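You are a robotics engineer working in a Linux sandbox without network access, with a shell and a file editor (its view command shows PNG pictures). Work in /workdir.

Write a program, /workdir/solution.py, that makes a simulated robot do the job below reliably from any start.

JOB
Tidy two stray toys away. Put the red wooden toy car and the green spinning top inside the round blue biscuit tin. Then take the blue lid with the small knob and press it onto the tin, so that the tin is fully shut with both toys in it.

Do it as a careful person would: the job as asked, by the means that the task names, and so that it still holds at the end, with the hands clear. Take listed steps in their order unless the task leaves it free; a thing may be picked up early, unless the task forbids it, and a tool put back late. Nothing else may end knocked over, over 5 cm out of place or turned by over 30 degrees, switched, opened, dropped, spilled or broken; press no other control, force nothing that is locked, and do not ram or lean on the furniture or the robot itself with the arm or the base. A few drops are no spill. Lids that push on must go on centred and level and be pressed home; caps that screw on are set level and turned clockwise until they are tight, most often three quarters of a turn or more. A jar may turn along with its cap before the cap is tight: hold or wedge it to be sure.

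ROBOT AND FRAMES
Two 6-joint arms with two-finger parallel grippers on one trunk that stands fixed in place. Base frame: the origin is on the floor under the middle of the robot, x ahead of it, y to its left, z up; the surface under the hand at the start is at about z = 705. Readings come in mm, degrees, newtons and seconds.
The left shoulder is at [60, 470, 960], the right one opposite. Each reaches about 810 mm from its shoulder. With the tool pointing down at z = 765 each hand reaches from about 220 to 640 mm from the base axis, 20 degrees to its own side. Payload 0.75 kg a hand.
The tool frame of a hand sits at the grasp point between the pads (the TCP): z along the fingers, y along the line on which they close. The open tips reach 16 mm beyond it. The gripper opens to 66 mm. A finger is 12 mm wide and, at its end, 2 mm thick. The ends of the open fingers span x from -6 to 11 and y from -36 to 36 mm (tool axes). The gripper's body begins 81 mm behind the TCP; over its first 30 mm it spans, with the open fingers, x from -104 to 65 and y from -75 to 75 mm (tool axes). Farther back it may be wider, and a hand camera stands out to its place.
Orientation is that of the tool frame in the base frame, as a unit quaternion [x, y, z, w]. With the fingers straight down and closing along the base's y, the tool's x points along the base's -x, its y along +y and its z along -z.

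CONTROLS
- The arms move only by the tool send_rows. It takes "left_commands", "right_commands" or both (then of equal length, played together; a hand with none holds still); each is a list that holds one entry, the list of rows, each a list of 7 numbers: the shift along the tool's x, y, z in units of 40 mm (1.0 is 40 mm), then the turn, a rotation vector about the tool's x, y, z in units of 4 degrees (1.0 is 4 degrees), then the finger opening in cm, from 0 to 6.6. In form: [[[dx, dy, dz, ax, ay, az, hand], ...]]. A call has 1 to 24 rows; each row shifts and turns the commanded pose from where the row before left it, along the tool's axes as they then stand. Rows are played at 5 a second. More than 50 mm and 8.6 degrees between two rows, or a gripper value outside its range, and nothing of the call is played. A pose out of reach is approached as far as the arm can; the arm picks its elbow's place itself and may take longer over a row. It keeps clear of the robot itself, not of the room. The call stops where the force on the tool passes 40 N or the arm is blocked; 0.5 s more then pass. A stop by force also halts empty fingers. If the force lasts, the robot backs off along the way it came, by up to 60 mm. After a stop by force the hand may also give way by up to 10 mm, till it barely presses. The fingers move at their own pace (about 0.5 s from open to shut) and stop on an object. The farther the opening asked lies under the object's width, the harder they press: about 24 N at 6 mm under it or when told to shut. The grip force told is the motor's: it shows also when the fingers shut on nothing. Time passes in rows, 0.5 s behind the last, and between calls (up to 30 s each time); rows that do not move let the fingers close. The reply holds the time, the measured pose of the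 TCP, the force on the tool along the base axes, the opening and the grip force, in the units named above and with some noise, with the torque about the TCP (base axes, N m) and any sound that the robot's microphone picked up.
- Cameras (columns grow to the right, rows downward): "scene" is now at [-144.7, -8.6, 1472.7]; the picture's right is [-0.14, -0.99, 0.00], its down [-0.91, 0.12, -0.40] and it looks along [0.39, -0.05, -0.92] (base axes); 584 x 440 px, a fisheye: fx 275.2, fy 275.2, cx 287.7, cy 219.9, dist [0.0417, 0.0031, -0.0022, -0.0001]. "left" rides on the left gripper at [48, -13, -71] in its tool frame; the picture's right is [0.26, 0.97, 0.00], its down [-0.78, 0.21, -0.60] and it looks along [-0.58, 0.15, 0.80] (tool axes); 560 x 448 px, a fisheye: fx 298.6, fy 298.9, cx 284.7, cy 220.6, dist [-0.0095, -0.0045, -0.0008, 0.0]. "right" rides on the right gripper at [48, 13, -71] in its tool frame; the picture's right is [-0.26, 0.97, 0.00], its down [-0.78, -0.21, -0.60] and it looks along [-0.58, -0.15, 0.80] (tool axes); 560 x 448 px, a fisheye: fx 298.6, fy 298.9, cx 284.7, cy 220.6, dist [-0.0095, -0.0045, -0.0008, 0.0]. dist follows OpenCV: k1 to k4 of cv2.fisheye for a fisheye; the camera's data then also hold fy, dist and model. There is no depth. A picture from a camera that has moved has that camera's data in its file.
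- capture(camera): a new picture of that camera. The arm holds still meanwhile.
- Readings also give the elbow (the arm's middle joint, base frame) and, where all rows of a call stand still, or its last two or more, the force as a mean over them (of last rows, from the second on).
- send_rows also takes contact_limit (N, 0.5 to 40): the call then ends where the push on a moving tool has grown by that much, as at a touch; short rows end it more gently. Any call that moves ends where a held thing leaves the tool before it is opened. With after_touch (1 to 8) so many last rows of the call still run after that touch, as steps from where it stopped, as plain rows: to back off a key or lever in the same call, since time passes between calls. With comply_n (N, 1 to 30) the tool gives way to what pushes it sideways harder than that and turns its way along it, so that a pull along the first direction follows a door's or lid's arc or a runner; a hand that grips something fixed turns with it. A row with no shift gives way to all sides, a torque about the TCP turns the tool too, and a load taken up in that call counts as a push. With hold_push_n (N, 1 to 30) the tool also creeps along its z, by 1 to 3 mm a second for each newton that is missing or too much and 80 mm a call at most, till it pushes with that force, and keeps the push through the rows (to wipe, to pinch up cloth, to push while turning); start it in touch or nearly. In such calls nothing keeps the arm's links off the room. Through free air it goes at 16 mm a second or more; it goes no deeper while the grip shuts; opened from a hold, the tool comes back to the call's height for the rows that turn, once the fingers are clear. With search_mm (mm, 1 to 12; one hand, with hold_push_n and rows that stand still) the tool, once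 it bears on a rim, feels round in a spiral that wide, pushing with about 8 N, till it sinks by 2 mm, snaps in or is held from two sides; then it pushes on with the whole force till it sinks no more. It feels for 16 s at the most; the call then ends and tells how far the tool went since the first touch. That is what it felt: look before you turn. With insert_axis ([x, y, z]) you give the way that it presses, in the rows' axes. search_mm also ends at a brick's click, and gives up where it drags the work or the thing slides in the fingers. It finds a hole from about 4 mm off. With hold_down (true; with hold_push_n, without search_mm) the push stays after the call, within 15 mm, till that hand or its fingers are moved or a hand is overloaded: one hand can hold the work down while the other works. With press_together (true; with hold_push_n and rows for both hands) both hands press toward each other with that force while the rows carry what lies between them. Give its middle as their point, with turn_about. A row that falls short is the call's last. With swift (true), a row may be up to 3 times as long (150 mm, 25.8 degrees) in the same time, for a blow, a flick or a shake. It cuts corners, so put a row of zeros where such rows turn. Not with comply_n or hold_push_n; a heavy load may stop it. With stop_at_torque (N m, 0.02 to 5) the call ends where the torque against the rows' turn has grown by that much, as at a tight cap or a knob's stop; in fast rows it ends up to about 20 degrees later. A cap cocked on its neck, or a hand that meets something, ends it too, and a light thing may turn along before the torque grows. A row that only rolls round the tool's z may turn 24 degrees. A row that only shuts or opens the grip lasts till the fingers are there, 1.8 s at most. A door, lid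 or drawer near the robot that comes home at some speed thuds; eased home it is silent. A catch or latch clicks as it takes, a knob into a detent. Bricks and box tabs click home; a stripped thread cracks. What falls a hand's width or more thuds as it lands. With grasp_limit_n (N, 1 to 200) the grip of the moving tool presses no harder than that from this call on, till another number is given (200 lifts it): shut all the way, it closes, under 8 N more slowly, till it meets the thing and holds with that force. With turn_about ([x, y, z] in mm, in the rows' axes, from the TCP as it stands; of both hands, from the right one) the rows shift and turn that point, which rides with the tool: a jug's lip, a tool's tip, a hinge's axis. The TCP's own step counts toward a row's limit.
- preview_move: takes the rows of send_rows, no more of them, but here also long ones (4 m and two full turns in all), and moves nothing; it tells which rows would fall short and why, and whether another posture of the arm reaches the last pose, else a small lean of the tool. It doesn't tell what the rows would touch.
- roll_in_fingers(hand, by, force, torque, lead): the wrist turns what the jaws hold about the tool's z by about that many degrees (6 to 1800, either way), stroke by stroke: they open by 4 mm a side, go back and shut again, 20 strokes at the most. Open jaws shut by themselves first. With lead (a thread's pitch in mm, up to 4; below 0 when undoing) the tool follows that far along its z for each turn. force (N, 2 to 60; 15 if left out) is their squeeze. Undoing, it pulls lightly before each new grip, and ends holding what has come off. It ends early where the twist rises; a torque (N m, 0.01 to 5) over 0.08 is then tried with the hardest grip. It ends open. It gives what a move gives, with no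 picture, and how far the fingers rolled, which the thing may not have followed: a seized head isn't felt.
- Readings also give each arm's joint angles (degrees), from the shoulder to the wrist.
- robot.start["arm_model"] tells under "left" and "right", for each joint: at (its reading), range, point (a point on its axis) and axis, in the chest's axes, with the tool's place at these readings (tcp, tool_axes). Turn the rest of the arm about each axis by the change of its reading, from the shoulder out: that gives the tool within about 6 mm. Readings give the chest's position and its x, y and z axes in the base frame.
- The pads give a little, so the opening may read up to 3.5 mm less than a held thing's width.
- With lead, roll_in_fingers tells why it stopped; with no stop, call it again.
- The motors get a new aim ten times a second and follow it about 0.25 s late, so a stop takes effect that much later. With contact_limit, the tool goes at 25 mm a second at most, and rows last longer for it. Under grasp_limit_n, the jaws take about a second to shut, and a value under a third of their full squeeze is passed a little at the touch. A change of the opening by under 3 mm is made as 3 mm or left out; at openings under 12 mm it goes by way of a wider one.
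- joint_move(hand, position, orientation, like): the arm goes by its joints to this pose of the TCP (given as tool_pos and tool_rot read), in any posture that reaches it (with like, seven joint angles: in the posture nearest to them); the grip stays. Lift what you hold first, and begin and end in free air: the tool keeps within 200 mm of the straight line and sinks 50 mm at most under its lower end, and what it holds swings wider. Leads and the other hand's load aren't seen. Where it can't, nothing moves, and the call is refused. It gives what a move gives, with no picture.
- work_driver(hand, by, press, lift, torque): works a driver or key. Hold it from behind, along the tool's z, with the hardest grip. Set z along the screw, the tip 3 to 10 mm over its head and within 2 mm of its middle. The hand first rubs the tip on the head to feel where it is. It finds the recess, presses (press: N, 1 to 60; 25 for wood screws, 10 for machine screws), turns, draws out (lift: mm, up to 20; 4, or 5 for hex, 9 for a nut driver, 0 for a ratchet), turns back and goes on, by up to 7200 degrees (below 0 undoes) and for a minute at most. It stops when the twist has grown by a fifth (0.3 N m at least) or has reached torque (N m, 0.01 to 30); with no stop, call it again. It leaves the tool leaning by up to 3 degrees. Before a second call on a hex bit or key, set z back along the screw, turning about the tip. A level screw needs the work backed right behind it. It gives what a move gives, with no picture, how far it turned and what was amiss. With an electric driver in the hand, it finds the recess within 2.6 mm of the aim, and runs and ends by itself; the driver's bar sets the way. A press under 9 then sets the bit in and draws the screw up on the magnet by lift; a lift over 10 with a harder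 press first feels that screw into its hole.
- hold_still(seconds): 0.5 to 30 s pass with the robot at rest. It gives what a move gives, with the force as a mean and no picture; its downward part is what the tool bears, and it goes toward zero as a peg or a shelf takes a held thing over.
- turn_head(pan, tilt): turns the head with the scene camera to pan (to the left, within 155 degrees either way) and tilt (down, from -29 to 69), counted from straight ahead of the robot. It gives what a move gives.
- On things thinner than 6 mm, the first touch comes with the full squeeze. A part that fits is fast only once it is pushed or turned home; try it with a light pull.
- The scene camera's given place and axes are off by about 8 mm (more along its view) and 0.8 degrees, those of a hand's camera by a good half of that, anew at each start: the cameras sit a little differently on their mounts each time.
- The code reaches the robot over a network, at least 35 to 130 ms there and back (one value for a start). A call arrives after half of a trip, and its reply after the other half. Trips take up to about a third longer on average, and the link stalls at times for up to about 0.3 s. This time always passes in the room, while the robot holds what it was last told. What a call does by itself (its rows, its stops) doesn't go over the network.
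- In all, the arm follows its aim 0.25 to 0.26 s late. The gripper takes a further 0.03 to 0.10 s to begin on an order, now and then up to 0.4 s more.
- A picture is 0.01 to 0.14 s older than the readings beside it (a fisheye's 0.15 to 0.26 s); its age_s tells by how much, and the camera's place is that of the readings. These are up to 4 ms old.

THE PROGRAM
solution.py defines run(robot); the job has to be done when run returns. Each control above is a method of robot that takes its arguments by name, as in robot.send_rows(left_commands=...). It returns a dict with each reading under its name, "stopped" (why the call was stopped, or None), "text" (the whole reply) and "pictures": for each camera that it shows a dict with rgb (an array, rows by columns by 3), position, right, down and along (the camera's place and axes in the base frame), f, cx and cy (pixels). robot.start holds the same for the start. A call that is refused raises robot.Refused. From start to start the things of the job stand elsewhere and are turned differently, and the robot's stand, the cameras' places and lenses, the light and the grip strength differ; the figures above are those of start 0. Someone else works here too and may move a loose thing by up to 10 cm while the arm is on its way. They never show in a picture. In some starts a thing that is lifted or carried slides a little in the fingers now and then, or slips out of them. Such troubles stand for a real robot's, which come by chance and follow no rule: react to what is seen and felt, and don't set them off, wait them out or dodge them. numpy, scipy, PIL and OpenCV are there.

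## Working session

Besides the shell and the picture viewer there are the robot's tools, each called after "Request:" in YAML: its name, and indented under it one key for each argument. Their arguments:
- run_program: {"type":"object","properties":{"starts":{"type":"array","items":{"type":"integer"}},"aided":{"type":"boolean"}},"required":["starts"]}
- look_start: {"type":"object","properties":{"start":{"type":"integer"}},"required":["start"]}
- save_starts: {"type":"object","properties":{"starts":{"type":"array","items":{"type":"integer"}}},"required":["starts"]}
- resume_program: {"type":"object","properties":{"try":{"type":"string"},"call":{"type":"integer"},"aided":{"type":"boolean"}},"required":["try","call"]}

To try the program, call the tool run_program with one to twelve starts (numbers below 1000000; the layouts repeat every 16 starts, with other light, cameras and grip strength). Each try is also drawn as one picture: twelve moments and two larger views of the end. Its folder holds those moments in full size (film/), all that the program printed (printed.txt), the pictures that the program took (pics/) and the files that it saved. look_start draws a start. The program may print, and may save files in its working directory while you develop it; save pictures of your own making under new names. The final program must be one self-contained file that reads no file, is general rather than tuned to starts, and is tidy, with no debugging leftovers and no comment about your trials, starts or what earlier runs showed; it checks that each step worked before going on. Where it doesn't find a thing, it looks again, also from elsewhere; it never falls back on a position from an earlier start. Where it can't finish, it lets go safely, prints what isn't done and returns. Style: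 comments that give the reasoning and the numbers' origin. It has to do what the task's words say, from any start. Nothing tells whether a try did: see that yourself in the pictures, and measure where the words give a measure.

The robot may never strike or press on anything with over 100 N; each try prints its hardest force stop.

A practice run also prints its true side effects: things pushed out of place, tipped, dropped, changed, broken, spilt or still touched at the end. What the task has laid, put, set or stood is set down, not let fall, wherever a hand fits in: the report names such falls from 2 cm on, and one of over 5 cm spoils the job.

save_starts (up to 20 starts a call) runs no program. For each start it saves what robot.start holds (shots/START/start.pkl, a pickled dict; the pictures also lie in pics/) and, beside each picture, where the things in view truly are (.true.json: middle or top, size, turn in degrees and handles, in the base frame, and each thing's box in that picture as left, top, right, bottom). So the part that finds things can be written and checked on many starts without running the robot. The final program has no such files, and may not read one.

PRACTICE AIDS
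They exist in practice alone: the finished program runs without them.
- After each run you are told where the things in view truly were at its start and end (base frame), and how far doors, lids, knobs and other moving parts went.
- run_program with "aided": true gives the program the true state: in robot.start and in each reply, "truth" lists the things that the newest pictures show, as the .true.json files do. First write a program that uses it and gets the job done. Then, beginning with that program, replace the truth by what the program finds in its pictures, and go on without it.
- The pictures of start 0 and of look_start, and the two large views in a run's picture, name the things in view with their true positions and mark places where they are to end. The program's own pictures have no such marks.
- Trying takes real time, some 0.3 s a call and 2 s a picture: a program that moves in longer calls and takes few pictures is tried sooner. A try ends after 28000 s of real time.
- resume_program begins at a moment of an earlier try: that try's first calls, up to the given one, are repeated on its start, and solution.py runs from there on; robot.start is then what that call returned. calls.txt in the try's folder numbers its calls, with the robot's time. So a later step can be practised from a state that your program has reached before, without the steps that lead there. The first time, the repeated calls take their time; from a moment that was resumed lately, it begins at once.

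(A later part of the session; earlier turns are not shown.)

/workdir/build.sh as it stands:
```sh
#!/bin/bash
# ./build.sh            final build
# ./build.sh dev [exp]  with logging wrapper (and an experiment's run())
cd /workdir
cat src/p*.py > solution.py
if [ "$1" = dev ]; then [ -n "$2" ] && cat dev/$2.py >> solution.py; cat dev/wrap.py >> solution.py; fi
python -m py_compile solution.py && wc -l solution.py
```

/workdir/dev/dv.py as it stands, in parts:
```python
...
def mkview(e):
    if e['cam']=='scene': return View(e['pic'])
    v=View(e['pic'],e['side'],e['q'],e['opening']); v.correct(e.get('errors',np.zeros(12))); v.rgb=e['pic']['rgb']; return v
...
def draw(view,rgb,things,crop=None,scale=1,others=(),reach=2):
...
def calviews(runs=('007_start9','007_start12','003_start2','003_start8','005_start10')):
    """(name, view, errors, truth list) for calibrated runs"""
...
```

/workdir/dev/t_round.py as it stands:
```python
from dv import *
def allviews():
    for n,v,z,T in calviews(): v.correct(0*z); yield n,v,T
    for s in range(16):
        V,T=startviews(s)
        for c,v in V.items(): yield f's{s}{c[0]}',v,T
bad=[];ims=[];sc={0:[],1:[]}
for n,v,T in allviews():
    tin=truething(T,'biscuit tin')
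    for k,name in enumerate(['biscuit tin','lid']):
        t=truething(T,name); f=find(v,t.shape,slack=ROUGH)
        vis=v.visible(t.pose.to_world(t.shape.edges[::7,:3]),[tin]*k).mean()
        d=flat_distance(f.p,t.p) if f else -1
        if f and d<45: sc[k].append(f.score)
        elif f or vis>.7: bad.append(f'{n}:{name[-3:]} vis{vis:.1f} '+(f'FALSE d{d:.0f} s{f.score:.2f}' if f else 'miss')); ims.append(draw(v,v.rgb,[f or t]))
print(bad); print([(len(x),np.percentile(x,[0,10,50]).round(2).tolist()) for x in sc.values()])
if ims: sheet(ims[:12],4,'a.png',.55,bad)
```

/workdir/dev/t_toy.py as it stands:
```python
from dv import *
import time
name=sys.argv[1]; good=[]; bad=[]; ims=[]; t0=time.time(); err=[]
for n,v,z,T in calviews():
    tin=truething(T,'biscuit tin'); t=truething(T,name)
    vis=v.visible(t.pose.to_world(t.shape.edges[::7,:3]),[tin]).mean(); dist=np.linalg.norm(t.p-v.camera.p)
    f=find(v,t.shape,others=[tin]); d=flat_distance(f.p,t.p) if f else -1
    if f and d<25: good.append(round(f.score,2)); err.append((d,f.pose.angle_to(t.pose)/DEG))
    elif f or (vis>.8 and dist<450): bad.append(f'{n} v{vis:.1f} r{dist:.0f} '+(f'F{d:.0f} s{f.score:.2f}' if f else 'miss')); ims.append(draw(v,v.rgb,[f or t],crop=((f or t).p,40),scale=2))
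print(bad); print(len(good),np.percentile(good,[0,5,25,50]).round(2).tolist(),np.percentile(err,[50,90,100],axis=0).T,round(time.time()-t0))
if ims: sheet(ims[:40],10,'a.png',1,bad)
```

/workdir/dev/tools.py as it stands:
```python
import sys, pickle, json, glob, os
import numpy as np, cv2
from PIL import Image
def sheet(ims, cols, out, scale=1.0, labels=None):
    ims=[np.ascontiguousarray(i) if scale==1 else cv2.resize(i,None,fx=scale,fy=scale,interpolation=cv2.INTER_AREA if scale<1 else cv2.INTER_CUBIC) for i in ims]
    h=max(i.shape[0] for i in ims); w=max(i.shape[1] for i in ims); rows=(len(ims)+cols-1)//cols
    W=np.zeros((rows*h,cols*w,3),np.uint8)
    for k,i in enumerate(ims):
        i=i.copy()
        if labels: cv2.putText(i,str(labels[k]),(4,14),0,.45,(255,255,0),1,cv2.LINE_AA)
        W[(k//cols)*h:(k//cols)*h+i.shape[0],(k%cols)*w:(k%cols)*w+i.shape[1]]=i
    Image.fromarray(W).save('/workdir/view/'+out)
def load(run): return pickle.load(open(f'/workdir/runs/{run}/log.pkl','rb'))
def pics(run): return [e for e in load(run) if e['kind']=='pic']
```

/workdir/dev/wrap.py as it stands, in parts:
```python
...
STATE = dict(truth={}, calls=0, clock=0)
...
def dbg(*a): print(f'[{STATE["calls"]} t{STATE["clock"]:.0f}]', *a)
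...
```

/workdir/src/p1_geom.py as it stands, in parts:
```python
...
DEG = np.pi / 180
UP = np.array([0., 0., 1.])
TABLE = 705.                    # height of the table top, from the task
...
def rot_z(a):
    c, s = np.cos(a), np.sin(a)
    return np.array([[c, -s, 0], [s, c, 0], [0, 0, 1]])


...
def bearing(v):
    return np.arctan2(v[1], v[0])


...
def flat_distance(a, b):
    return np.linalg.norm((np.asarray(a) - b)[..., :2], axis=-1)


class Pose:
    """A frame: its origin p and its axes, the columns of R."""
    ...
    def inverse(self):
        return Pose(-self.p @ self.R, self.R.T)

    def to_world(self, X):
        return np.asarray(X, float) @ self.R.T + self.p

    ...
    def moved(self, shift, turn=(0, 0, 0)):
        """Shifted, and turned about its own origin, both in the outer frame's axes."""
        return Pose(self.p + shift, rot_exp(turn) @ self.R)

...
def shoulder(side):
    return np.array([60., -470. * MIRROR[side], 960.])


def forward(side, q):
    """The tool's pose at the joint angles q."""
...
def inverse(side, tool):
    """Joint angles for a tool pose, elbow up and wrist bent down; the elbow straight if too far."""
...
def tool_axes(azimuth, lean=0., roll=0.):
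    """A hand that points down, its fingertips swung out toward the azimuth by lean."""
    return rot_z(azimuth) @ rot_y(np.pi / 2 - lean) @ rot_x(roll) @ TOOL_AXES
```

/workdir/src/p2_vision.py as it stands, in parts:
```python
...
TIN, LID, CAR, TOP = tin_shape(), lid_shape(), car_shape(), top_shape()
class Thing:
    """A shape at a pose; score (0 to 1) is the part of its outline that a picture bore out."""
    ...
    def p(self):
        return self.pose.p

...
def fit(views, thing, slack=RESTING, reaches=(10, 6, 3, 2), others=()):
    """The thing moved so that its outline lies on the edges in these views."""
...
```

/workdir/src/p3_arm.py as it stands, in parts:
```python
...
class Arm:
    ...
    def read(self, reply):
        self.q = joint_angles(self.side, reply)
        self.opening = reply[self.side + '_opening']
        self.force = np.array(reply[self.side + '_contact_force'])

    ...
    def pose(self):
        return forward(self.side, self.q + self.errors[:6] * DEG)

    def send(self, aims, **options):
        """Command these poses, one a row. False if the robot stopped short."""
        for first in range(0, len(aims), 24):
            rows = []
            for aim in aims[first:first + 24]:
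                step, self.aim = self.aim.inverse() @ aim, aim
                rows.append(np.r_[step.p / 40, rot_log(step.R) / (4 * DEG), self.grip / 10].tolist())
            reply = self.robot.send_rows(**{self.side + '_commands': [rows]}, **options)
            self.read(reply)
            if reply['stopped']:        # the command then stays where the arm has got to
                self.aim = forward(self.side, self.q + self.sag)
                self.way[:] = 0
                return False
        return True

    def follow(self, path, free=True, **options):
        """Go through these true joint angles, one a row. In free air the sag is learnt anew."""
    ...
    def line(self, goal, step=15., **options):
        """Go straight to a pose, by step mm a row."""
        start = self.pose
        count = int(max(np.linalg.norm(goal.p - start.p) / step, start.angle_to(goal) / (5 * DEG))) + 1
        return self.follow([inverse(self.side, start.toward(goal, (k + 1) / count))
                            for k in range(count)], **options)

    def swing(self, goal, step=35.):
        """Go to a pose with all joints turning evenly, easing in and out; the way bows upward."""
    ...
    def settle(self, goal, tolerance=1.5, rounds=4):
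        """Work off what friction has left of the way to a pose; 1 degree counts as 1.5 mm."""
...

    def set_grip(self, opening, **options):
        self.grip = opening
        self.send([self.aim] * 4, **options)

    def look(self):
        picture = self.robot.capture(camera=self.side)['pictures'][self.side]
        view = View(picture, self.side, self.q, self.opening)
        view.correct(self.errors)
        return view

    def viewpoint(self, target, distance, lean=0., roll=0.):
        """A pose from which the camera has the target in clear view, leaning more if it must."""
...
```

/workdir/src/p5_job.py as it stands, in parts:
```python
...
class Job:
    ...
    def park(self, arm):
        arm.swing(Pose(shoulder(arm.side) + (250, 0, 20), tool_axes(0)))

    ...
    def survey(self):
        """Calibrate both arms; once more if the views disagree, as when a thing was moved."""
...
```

Request:
run_program:
  starts: [0]
  aided: true

```text
start 0: the program ran to its end; ended at 120 s after 83 calls; force stops 1, the hardest at 40 N; side effects: none; picture: runs/008_start0/film.png
truly, at the start (base frame, mm): toy car middle [428.0, 160.0, 736.0], turned -3.0 degrees; biscuit tin middle [297.0, -135.0, 747.0], turned 88.0 degrees; spinning top middle [469.0, -43.0, 728.0], turned -75.0 degrees; lid middle [400.0, -350.0, 722.0], turned -90.0 degrees; rear wheels of the red toy car middle [392.0, 162.0, 721.0], turned to -0.0 degrees (shut 0.0, open 360.0); front wheels of the red toy car middle [464.0, 158.0, 721.0], turned to -0.0 degrees (shut 0.0, open 360.0); green hexagon block middle [608.0, -349.0, 724.0], turned -39.0 degrees; yellow triangle block middle [635.0, -293.0, 724.0], turned -56.0 degrees; blue cylinder block middle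 [608.0, -243.0, 724.0], turned -73.0 degrees; glockenspiel mallet middle [512.0, -520.0, 713.0], turned -90.0 degrees; toy glockenspiel middle [600.0, -520.0, 718.0], turned -90.0 degrees; blue stacking ring middle [585.0, -120.0, 714.0], turned -90.0 degrees; red cube block middle [630.0, -190.0, 721.0], turned -90.0 degrees; rear wheels of the blue toy car middle [360.0, -588.0, 721.0], turned to 0.0 degrees (shut 0.0, open 360.0); shape sorter lid middle [763.0, -265.0, 794.0], turned to -0.0 degrees (shut 0.0, open 115.0); toy car middle [360.0, -624.0, 736.0], turned -90.0 degrees
truly, at the end (base frame, mm): toy car middle [428.0, 160.0, 736.0], turned -3.0 degrees; biscuit tin middle [299.0, -132.0, 747.0], turned 89.0 degrees; spinning top middle [469.0, -43.0, 728.0], turned -75.0 degrees; lid middle [301.0, -132.0, 799.0], turned -55.0 degrees; rear wheels of the red toy car middle [392.0, 162.0, 721.0], turned to -0.0 degrees (shut 0.0, open 360.0); blue stacking ring middle [585.0, -120.0, 714.0], turned -90.0 degrees; front wheels of the red toy car middle [464.0, 158.0, 721.0], turned to -0.0 degrees (shut 0.0, open 360.0); blue cylinder block middle [608.0, -243.0, 724.0], turned -73.0 degrees; red cube block middle [630.0, -190.0, 721.0], turned -90.0 degrees; middle birch drawer middle [381.0, -328.0, 591.0], slid to 0.0 (shut 0.0, open 304.0); yellow triangle block middle [635.0, -293.0, 724.0], turned -56.0 degrees; green hexagon block middle [608.0, -349.0, 724.0], turned -39.0 degrees; green stacking ring middle [665.0, -65.0, 714.0], turned -90.0 degrees
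truly, parts that move: rear wheels of the red toy car turns from 0 (shut) to 360 (open) degrees: -0 at the start, -0 to -0 on the way, -0 at the end; front wheels of the red toy car turns from 0 (shut) to 360 (open) degrees: -0 at the start, -0 to -0 on the way, -0 at the end; rear wheels of the blue toy car turns from 0 (shut) to 360 (open) degrees: 0 at the start, 0 to 0 on the way, 0 at the end; shape sorter lid turns from 0 (shut) to 115 (open) degrees: -0 at the start, -0 to -0 on the way, -0 at the end; front wheels of the blue toy car turns from 0 (shut) to 360 (open) degrees: 0 at the start, 0 to 0 on the way, 0 at the end; middle birch drawer slides from 0 (shut) to 304 (open) mm: 0 at the start, 0 to 0 on the way, 0 at the end; top grey drawer slides from 0 (shut) to 296 (open) mm: 0 at the start, 0 to 0 on the way, 0 at the end; left birch drawer slides from 0 (shut) to 304 (open) mm: 0 at the start, 0 to 0 on the way, 0 at the end
401.6 -349.2  705. ]
[30 t60] lid [ 401.3 -349.   705.7] 1.0
[37 t69] at knob [1.7 0.4 1.4]
[38 t71] opening 18.7 24.2
[41 t75] tin [ 297.8 -133.   705.9] 0.6067415730337079
[49 t84] dx 6 expected [ 6.  -0.1 91.5] seen [ 5.8  1.  92.6] [-1.1  0.1] 0.57 (array([ 5.,  0., 68.]), [796.0, 833.0], 1, [297.0, -135.0, 747.0])
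[52 t89]  low [ 8.8  1.7 84. ] [-0.7 -2.4 31.3]
[53 t89]    (array([ 8.,  1., 59.]), [787.0, 825.0], 1, [297.0, -135.0, 747.0])
[54 t92]  push [ 8.7  1.6 84.2] [-2.6 -4.5 14.8]
[56 t92]    seen [ 7.8  1.2 84.1] [0.6 0.6] 0.56 (array([ 8.,  1., 59.]), [787.0, 825.0], 1, [297.0, -135.0, 747.0])
[66 t101] dx 4 expected [ 2.6 -0.6 91.6] seen [ 2.6 -0.7 91.4] [0.5 0.4] 0.56 (array([ 2.,  0., 67.]), [795.0, 832.0], 1, [297.0, -136.0, 747.0])
[73 t110]  low [ 6.   1.7 81. ] [-0.2 -1.7 23. ]
[74 t110]    (array([ 5.,  1., 56.]), [778.0, 828.0], 4, [297.0, -135.0, 747.0])
[75 t113]  push [ 6.   1.9 81. ] [-0.2 -6.2 15.6]
[77 t113]    seen [ 4.9  1.5 80.6] [3.5 1.6] 0.53 (array([ 5.,  1., 56.]), [778.0, 828.0], 4, [297.0, -135.0, 747.0])
taken
clock: 115.9
left_tool_pos: [240.1, -25.4, 921.7]
left_tool_rot: [0.539, 0.783, -0.172, 0.257]
left_contact_force: [-0.9, 2.6, 1.4]
left_mean force: [-0.53, 2.17, 1.36]
left_torque: [-0.01, 0.03, 0.0]
left_opening: 66.0
left_grip_force: 0.1
left_joint angles: [70.5, 17.5, 0.0, 101.4, -3.0, 25.2, 3.6]
left_elbow: [109.0, 331.0, 1228.0]
right_tool_pos: [304.9, -133.1, 819.3]
right_tool_rot: [-0.484, 0.875, -0.007, 0.011]
right_contact_force: [-5.4, -11.5, 33.6]
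right_mean force: [-2.41, -7.93, 31.25]
right_torque: [-0.01, 2.19, 0.33]
right_opening: 19.4
right_grip_force: 23.9
right_joint angles: [54.6, 24.9, 0.0, 104.0, -1.7, 50.4, -2.2]
right_elbow: [164.0, -322.9, 1206.8]
right joints allow a turn about the tool's z of: [170.0, -170.0]
chest position: [-0.2, -0.2, 960.0]
chest axes: [[1.0, 0.0, 0.0003], [0.0, 1.0, 0.0001], [-0.0003, -0.0001, 1.0]]
head pan, tilt: [0.0, 55.0]
[79 t116]  push [ 7.4  3.3 79.9] [ -5.4 -11.5  33.6] (array([ 5.,  1., 55.]), [774.0, 829.0], 5, [298.0, -133.0, 747.0])
  [call 80] stopped in row 1 (right hand): the force on the tool passed its limit at 40 N (the readings are from after the stop); the commanded pose is now the measured one []
[83 t119] (array([ 2.,  0., 52.]), [772.0, 827.0], 4, [299.0, -132.0, 747.0]) {'name': 'lid', 'centre': [301.0, -132.0, 799.0], 'size': [202.0, 202.0, 34.0], 'yaw': -55.0, 'tilt': 4, 'foot_top_z': [772.0, 827.0], 'handles': [[302.0, -132.0, 812.0]]}
```

```bash
cd /workdir/dev && cat > t_dbg.py <<'E'
from dv import *
P=pics('008_start0'); print([(k,e['cam'][0],e['call']) for k,e in enumerate(P)])
V={e['call']:mkview(e) for e in P if e['side']}
tin=fit([V[41]],Thing(TIN,Pose((297.8,-133,705))))
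ims=[draw(V[41],V[41].rgb,[tin])]
for a,b,z in ((48,49,92.6),(76,77,80.6)):
    f=fit([V[a],V[b]],Thing(LID,Pose(tin.p+(5,1,z))),np.array([5,5,5,4,4,1.]))
    ims+=[draw(V[a],V[a].rgb,[f,tin]),draw(V[b],V[b].rgb,[f,tin])]
ims.append(V[83].rgb)
sheet(ims,3,'a.png',.9)
E
python t_dbg.py
```

```text
[(0, 's', 4), (1, 'r', 6), (2, 'r', 8), (3, 'r', 10), (4, 'r', 12), (5, 'r', 14), (6, 'r', 16), (7, 'l', 19), (8, 'l', 21), (9, 'l', 23), (10, 'l', 25), (11, 'l', 27), (12, 'r', 30), (13, 'r', 39), (14, 'l', 41), (15, 'r', 43), (16, 'l', 48), (17, 'r', 49), (18, 'l', 53), (19, 'l', 55), (20, 'r', 56), (21, 'l', 65), (22, 'r', 66), (23, 'l', 74), (24, 'l', 76), (25, 'r', 77), (26, 'l', 79), (27, 'r', 82), (28, 'l', 83)]
```

View /workdir/view/a.png

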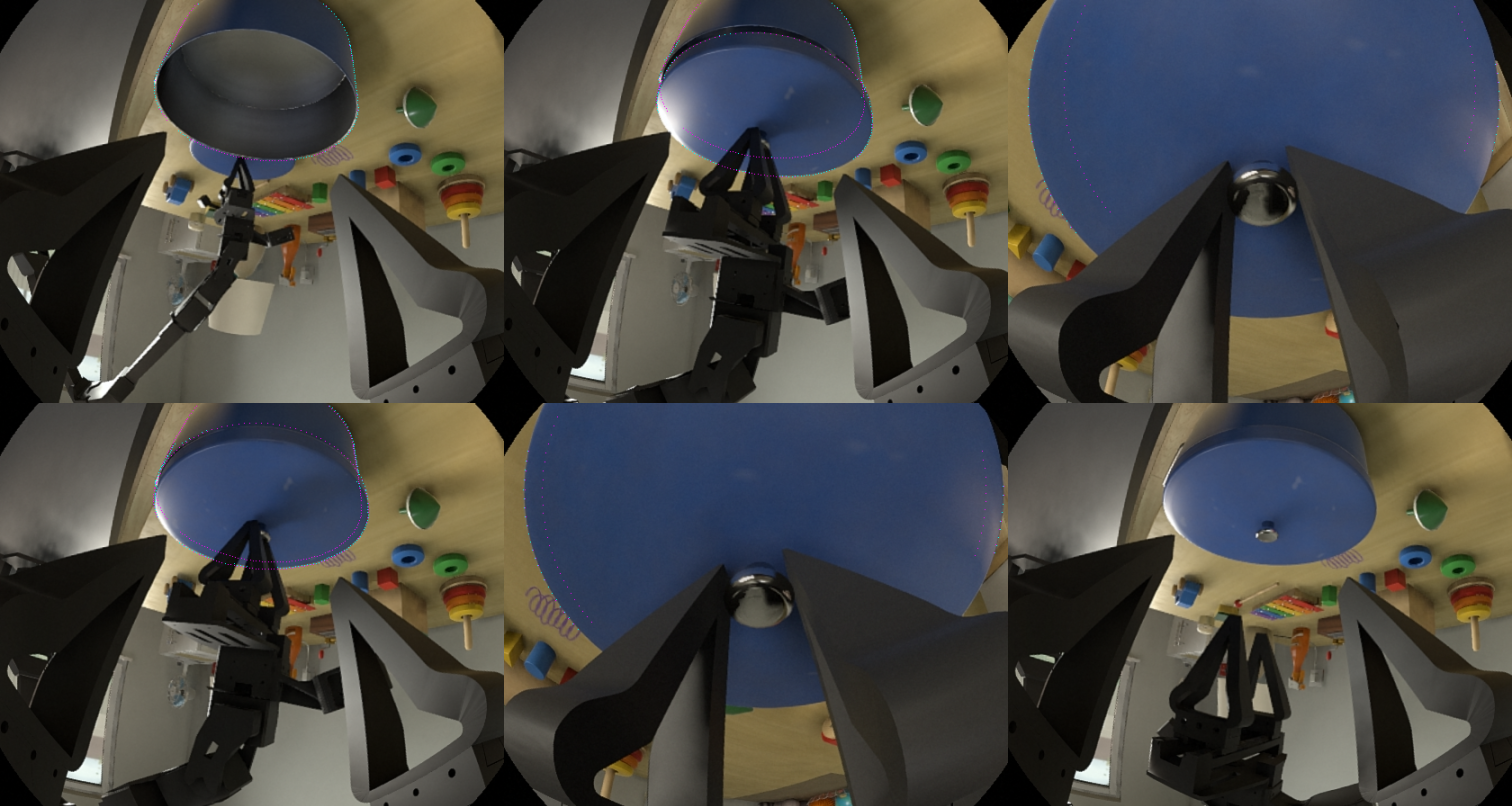

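```bash
cd /workdir
python - <<'E'
s=open('src/p3_arm.py').read()
s=s.replace('''    def set_grip(''','''    def nudge(self, point, goal, step=2., free=True):
        """Bring a point that rides with the tool to a goal a few mm away, to about 0.3 mm.

        The elbow sticks and then jumps by 2 mm, so it is left at rest in the middle of its
        friction, and the waist, the shoulder and the wrist's bend do the work.
        """
        q, joints = self.q + self.errors[:6] * DEG, np.eye(6)[[0, 1, 4]]
        now = forward(self.side, q).to_world(point)
        J = np.array([(forward(self.side, q + 1e-4 * d).to_world(point) - now) / 1e-4 for d in joints]).T
        change = np.linalg.solve(J, goal - now) @ joints
        count = int(np.linalg.norm(goal - now) / step) + 1
        self.way[2] = 0
        return self.follow([q + change * (k + 1) / count for k in range(count)], free)

    def set_grip(''')
s=s.replace('''            if reply['stopped']:        # the command then stays where the arm has got to
                self.aim = forward(self.side, self.q + self.sag)
                self.way[:] = 0
''','''            if reply['stopped']:        # the command is then set to where the arm has got to
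                self.aim, self.way = forward(self.side, self.q), np.zeros(6)
''')
open('src/p3_arm.py','w').write(s)
E
cat > dev/exp7.py <<'E'

def run(robot):
    job = Job(robot); job.survey()
    R, L = job.arms['right'], job.arms['left']; tin, lid = job.known[TIN], job.known[LID]
    def tl():
        a, b = STATE['truth']['lid'], STATE['truth']['biscuit tin']; return np.subtract(a['centre'], b['centre']), a['foot_top_z'], a['tilt'], b['centre'][:2]
    az = bearing(lid.p - shoulder('right')); az2 = bearing(tin.p - shoulder('right'))
    L.swing(L.viewpoint(tin.p + 45 * UP, 320, 25 * DEG)); vl = L.look(); tinl = fit([vl], tin); dbg('tin L', tinl.p, tinl.score, L.pose.p)
    job.park(L)
    R.swing(R.viewpoint(tin.p + 84 * UP, 200)); tin = fit([R.look()], tin); dbg('tin R', tin.p, tin.score)
    g = Pose(lid.p + (13 + 16 + 3) * UP, tool_axes(az))
    R.swing(g.moved(150 * UP)); R.line(g.moved(90 * UP)); v = R.look(); lid = fit([v], lid); dbg('lid', lid.p, lid.score)
    g = Pose((*lid.p[:2], TABLE + 13 + 16 + 3), tool_axes(az))
    R.line(g.moved(15 * UP)); R.settle(g.moved(15 * UP), 1); R.line(g, 5); R.settle(g, 1); dbg('at knob', R.pose.p - g.p)
    R.set_grip(0); dbg('opening', R.opening, STATE['last']['right_grip_force'])
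    held = R.pose.inverse() @ Pose((*lid.p[:2], TABLE))
    L.swing(L.viewpoint(tin.p + 45 * UP, 320, 25 * DEG)); vl = L.look(); tinl = fit([vl], tinl)
    R.line(g.moved(110 * UP))
    def over(d, dz): return Pose(tin.p + (*d, dz), rot_z(az2 - az)) @ held.inverse()
    R.swing(over((0, 0), 105)); S = np.array([5, 5, 5, 4, 4, 1.])
    for d in ((3, 0), (0, 3), (-3, 0), (0, -3), (1.5, 0), (0, 1.5), (-1.5, 0), (0, -1.5), (0, 0)):
        R.line(over(d, 97), 5); R.settle(over(d, 97), 1.5)
        f = fit([R.look()], Thing(LID, R.pose @ held), S); e = R.pose @ held; held = R.pose.inverse() @ f.pose
        for z in (93, 90, 88, 88): R.nudge(held.p, tin.p + (*d, z))
        e2 = R.pose @ held; fl = fit([L.look()], Thing(LID, e2), S)
        dbg(d, 'inhand', f.p - e.p, f.pose.R[:2, 2] / DEG, 'at', e2.p - tin.p, e2.R[:2, 2] / DEG, 'left', fl.p - tinl.p, fl.pose.R[:2, 2] / DEG, tl())
        R.nudge(held.p, tin.p + (*d, 74), free=False); e2 = R.pose @ held; fl = fit([L.look()], Thing(LID, e2), S)
        dbg('    low', e2.p - tin.p, R.force, 'left', fl.p - tinl.p, fl.pose.R[:2, 2] / DEG, tl())
        if d == (0, 0): break
        R.line(R.pose.moved(22 * UP), 4, free=False)
        t2 = fit([L.look()], tinl, others=[Thing(LID, R.pose @ held)]); tin.pose.p[:2] += (t2.p - tinl.p)[:2]; dbg('    tin moved', t2.p - tinl.p) if flat_distance(t2.p, tinl.p) > .5 else 0; tinl = t2
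    for k in range(7):
        R.send([R.aim.moved(-2 * UP), R.aim.moved(-4 * UP)] + [R.aim.moved(-4 * UP)] * 2); L.look(); dbg(' push', (R.pose @ held).p - tin.p, R.force, tl())
    R.line(R.pose.moved(2 * UP), free=False); R.set_grip(50); R.line(R.pose.moved(100 * UP), free=False); R.look(); L.look(); dbg(tl(), STATE['truth']['lid'])
E
./build.sh dev exp7
```

```text
901 solution.py
```

Request:
run_program:
  starts: [0]
  aided: true

```text
start 0: the program ran to its end; ended at 230 s after 179 calls; force stops 1, the hardest at 45 N; side effects: none; picture: runs/009_start0/film.png
truly, at the start (base frame, mm): toy car middle [428.0, 160.0, 736.0], turned -3.0 degrees; biscuit tin middle [297.0, -135.0, 747.0], turned 88.0 degrees; spinning top middle [469.0, -43.0, 728.0], turned -75.0 degrees; lid middle [400.0, -350.0, 722.0], turned -90.0 degrees; rear wheels of the red toy car middle [392.0, 162.0, 721.0], turned to -0.0 degrees (shut 0.0, open 360.0); front wheels of the red toy car middle [464.0, 158.0, 721.0], turned to -0.0 degrees (shut 0.0, open 360.0); green hexagon block middle [608.0, -349.0, 724.0], turned -39.0 degrees; yellow triangle block middle [635.0, -293.0, 724.0], turned -56.0 degrees; blue cylinder block middle [608.0, -243.0, 724.0], turned -73.0 degrees; glockenspiel mallet middle [512.0, -520.0, 713.0], turned -90.0 degrees; toy glockenspiel middle [600.0, -520.0, 718.0], turned -90.0 degrees; blue stacking ring middle [585.0, -120.0, 714.0], turned -90.0 degrees; red cube block middle [630.0, -190.0, 721.0], turned -90.0 degrees; rear wheels of the blue toy car middle [360.0, -588.0, 721.0], turned to 0.0 degrees (shut 0.0, open 360.0); shape sorter lid middle [763.0, -265.0, 794.0], turned to -0.0 degrees (shut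 0.0, open 115.0); toy car middle [360.0, -624.0, 736.0], turned -90.0 degrees
truly, at the end (base frame, mm): toy car middle [428.0, 160.0, 736.0], turned -3.0 degrees; biscuit tin middle [297.0, -135.0, 747.0], turned 88.0 degrees; spinning top middle [469.0, -43.0, 728.0], turned -75.0 degrees; lid middle [297.0, -135.0, 794.0], turned -56.0 degrees; rear wheels of the red toy car middle [392.0, 162.0, 721.0], turned to -0.0 degrees (shut 0.0, open 360.0); blue stacking ring middle [585.0, -120.0, 714.0], turned -90.0 degrees; front wheels of the red toy car middle [464.0, 158.0, 721.0], turned to -0.0 degrees (shut 0.0, open 360.0); blue cylinder block middle [608.0, -243.0, 724.0], turned -73.0 degrees; middle birch drawer middle [381.0, -328.0, 591.0], slid to 0.0 (shut 0.0, open 304.0); red cube block middle [630.0, -190.0, 721.0], turned -90.0 degrees; left birch drawer middle [381.0, 94.0, 591.0], slid to 0.0 (shut 0.0, open 304.0); yellow triangle block middle [635.0, -293.0, 724.0], turned -56.0 degrees; green hexagon block middle [608.0, -349.0, 724.0], turned -39.0 degrees; green stacking ring middle [665.0, -65.0, 714.0], turned -90.0 degrees
truly, parts that move: rear wheels of the red toy car turns from 0 (shut) to 360 (open) degrees: -0 at the start, -0 to -0 on the way, -0 at the end; front wheels of the red toy car turns from 0 (shut) to 360 (open) degrees: -0 at the start, -0 to -0 on the way, -0 at the end; rear wheels of the blue toy car turns from 0 (shut) to 360 (open) degrees: 0 at the start, 0 to 0 on the way, 0 at the end; shape sorter lid turns from 0 (shut) to 115 (open) degrees: -0 at the start, -0 to -0 on the way, -0 at the end; front wheels of the blue toy car turns from 0 (shut) to 360 (open) degrees: 0 at the start, 0 to 0 on the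 way, 0 at the end; middle birch drawer slides from 0 (shut) to 304 (open) mm: 0 at the start, 0 to 0 on the way, 0 at the end; top grey drawer slides from 0 (shut) to 296 (open) mm: 0 at the start, 0 to 0 on the way, 0 at the end; left birch drawer slides from 0 (shut) to 304 (open) mm: 0 at the start, 0 to 0 on the way, 0 at the end
84.9] [0.  3.5] (array([ 1.,  1., 61.]), [785.0, 830.0], 2, [297.0, -136.0])
[125 t175]     low [-0.7  1.4 76.1] [ -8.6 -12.4   6.8] left [ 0.4  2.1 73.9] [-0.   3.4] (array([ 1.,  1., 49.]), [773.0, 820.0], 3, [297.0, -135.0])
[127 t177]     tin moved [0.4 0.9 0.6]
[135 t186] (-1.5, 0) inhand [ 0.7 -0.1  0.1] [-0.7 -0.2] at [-0.8  0.1 87.5] [-0.4  0. ] left [ 0.2  0.3 84. ] [-0.8  1.3] (array([ 1.,  0., 61.]), [791.0, 825.0], 0, [297.0, -135.0])
[137 t188]     low [-1.9 -1.2 74.2] [-5.2 -7.2  4.7] left [-0.6 -0.1 70.9] [-0.9  0.6] (array([ 0., -1., 47.]), [777.0, 812.0], 0, [297.0, -135.0])
[139 t191]     tin moved [-0.8 -1.3 -0.1]
[147 t199] (0, -1.5) inhand [ 0.3  0.5 -0.1] [-1.2 -1. ] at [-0.1 -1.7 87.5] [-0.8 -0.6] left [ 1.2 -2.  84.2] [-1.1  0.5] (array([ 1., -2., 61.]), [790.0, 826.0], 1, [297.0, -136.0])
[149 t201]     low [ 1.  -0.4 81.6] [-2.4 -5.4 13.3] left [ 1.   0.3 78.1] [2.1 0.3] (array([ 2., -1., 55.]), [778.0, 826.0], 3, [297.0, -136.0])
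[158 t210] (0, 0) inhand [-1.5 -0.1  0.2] [1.4 0.1] at [-0.1 -0.2 86.8] [1.8 0.4] left [ 1.6  0.1 84.6] [2.3 1.2] (array([ 3., -1., 60.]), [784.0, 830.0], 3, [297.0, -136.0])
[160 t213]     low [-0.  -0.1 79.8] [-3.8 -8.8 11.3] left [ 1.2  0.8 77.6] [3.4 1.2] (array([ 2.,  0., 53.]), [772.0, 827.0], 4, [297.0, -136.0])
[162 t214]  push [ 0.1  0.  79.5] [-4.5 -8.6 18.1] (array([ 2.,  0., 52.]), [772.0, 827.0], 4, [297.0, -136.0])
[164 t216]  push [ 0.5  0.4 79.4] [ -6.6 -11.1  25.8] (array([ 3.,  0., 52.]), [772.0, 827.0], 4, [297.0, -136.0])
[166 t218]  push [ 0.7  0.6 79.4] [ -8.  -13.4  32.9] (array([ 3.,  0., 52.]), [772.0, 827.0], 4, [297.0, -135.0])
  [call 167] stopped in row 3 (right hand): the force on the tool passed its limit at 45 N (the readings are from after the stop); the commanded pose is now the measured one []
[168 t219]  push [ 0.6  0.7 79.5] [1.2 0.8 1.4] (array([ 3.,  0., 52.]), [772.0, 827.0], 4, [297.0, -135.0])
[170 t221]  push [ 0.6  0.9 79.6] [-2.1 -3.3  5.5] (array([ 3.,  0., 52.]), [772.0, 827.0], 4, [297.0, -135.0])
[172 t222]  push [ 0.9  1.2 79.4] [-0.3 -0.8 15. ] (array([ 3.,  0., 52.]), [772.0, 827.0], 4, [297.0, -135.0])
[174 t224]  push [ 1.3  1.6 79.3] [-1.3 -2.5 21.6] (array([ 3.,  0., 52.]), [772.0, 827.0], 4, [297.0, -135.0])
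[179 t229] (array([ 0.,  0., 47.]), [777.0, 811.0], 0, [297.0, -135.0]) {'name': 'lid', 'centre': [297.0, -135.0, 794.0], 'size': [202.0, 202.0, 34.0], 'yaw': -56.0, 'tilt': 0, 'foot_top_z': [777.0, 811.0], 'handles': [[297.0, -135.0, 807.0]]}
```

```bash
cd /workdir && sed -e 's/array(//g; s/\.,/,/g; s/\.0,/,/g; s/  */ /g' runs/009_start0/printed.txt | head -26 | cut -c1-210
```

```text
[28 t56] survey 18 0.94 [-0.7 -0.1 0.5 1.8 -1.1 1.5 -2.7 -1. 11.3 -0.3 -0.1 -0.2] [-0.2 0.3 0. -0.8 0.4 0. 1.1 1.6 -0.2 -0.2 0.1 -0.1] [ 299.3 -134.2 705. ] [ 401.4 -349.9 705. ]
[30 t62] tin L [ 299.1 -134.4 706. ] 0.7087378640776699 [239.1 -17.4 949.8]
[33 t69] tin R [ 299.7 -134.6 704.3] 0.9504950495049505
[36 t74] lid [ 401.4 -349.8 705.6] 1.0
[46 t86] at knob [0.9 1.3 1.6]
[47 t88] opening 18.9 23.3
[59 t105] (3, 0) inhand [-0.1 0.4 1.6] [-1.2 -0.5] at [ 2.6 -1.3 86.9] [-0.5 0.4] left [ 1.3 -0.4 84.4] [-1.8 1.4] ([ 4, -2, 60.]), [790, 824.0], 0, [297, -135.0])
[61 t107] low [ 4.7 2.1 83.9] [-4.9 -9. 16. ] left [ 3.9 1.7 80.5] [2.4 1.6] ([ 5, 1, 57.]), [780, 827.0], 3, [297, -135.0])
[63 t110] tin moved [-0.3 0.6 0.9]
[74 t120] (0, 3) inhand [-1. -1.1 -0.3] [2.4 1.3] at [ 0.3 3.7 87.6] [2.3 0.9] left [ 1. 4.1 84. ] [1.2 2. ] ([ 2, 4, 61.]), [787, 829.0], 2, [297, -135.0])
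[76 t123] low [ 1.5 6.3 84.1] [-5.4 -3.6 16.9] left [ 1.8 6.6 81.5] [0.9 3.1] ([ 3, 7, 57.]), [779, 829.0], 3, [297, -135.0])
[78 t125] tin moved [ 0.5 -0.1 -0.3]
[86 t133] (-3, 0) inhand [ 0.8 -0.3 -0.3] [-1.2 2. ] at [-3.5 -0.2 87.4] [-1. 2.4] left [-3.1 0.5 84.4] [-1.5 3.1] ([-2, 1, 61.]), [786, 830.0], 2, [297, -135.0])
[88 t136] low [-1.8 -1.5 74.5] [-4.5 -4.9 5.8] left [-1.3 0.6 71.6] [-1.8 1.1] ([ 0, 0, 48.]), [776, 815.0], 1, [297, -135.0])
[90 t138] tin moved [-0.9 -1. -0. ]
[98 t146] (0, -3) inhand [0.2 1.7 0.6] [-1.1 -2.6] at [ 0.7 -3. 87. ] [-0.6 -1.9] left [ 1.4 -3.7 83.2] [-0.8 -1.3] ([ 1, -4, 60.]), [785, 830.0], 2, [297, -136.0])
[100 t149] low [ 1.5 -1.9 80.3] [-6.1 -9.9 12.7] left [ 1.2 -1.5 76.3] [ 2.2 -3. ] ([ 2, -3, 53.]), [775, 826.0], 5, [297, -136.0])
[110 t159] (1.5, 0) inhand [-0.8 -0.2 -0.3] [ 2.2 -1. ] at [ 1.5 -0.8 87.9] [ 2.2 -0.8] left [ 1.8 -0.4 85.8] [ 2.1 -0.3] ([ 3, -1, 61.]), [785, 832.0], 3, [297, -136.0])
[112 t161] low [ 3.2 1.8 82.4] [ -8.2 -14.6 14.9] left [ 2.9 1.4 79.6] [3.2 1.8] ([ 4, 1, 55.]), [777, 828.0], 4, [297, -136.0])
[123 t173] (0, 1.5) inhand [-0.6 -0.6 -0.1] [0. 2.1] at [-0.2 0.8 87.6] [0.1 2.4] left [ 0.9 1.1 84.9] [0. 3.5] ([ 1, 1, 61.]), [785, 830.0], 2, [297, -136.0])
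[125 t175] low [-0.7 1.4 76.1] [ -8.6 -12.4 6.8] left [ 0.4 2.1 73.9] [-0. 3.4] ([ 1, 1, 49.]), [773, 820.0], 3, [297, -135.0])
[127 t177] tin moved [0.4 0.9 0.6]
[135 t186] (-1.5, 0) inhand [ 0.7 -0.1 0.1] [-0.7 -0.2] at [-0.8 0.1 87.5] [-0.4 0. ] left [ 0.2 0.3 84. ] [-0.8 1.3] ([ 1, 0, 61.]), [791, 825.0], 0, [297, -135.0])
[137 t188] low [-1.9 -1.2 74.2] [-5.2 -7.2 4.7] left [-0.6 -0.1 70.9] [-0.9 0.6] ([ 0, -1, 47.]), [777, 812.0], 0, [297, -135.0])
[139 t191] tin moved [-0.8 -1.3 -0.1]
[147 t199] (0, -1.5) inhand [ 0.3 0.5 -0.1] [-1.2 -1. ] at [-0.1 -1.7 87.5] [-0.8 -0.6] left [ 1.2 -2. 84.2] [-1.1 0.5] ([ 1, -2, 61.]), [790, 826.0], 1, [297, -136.0])
```

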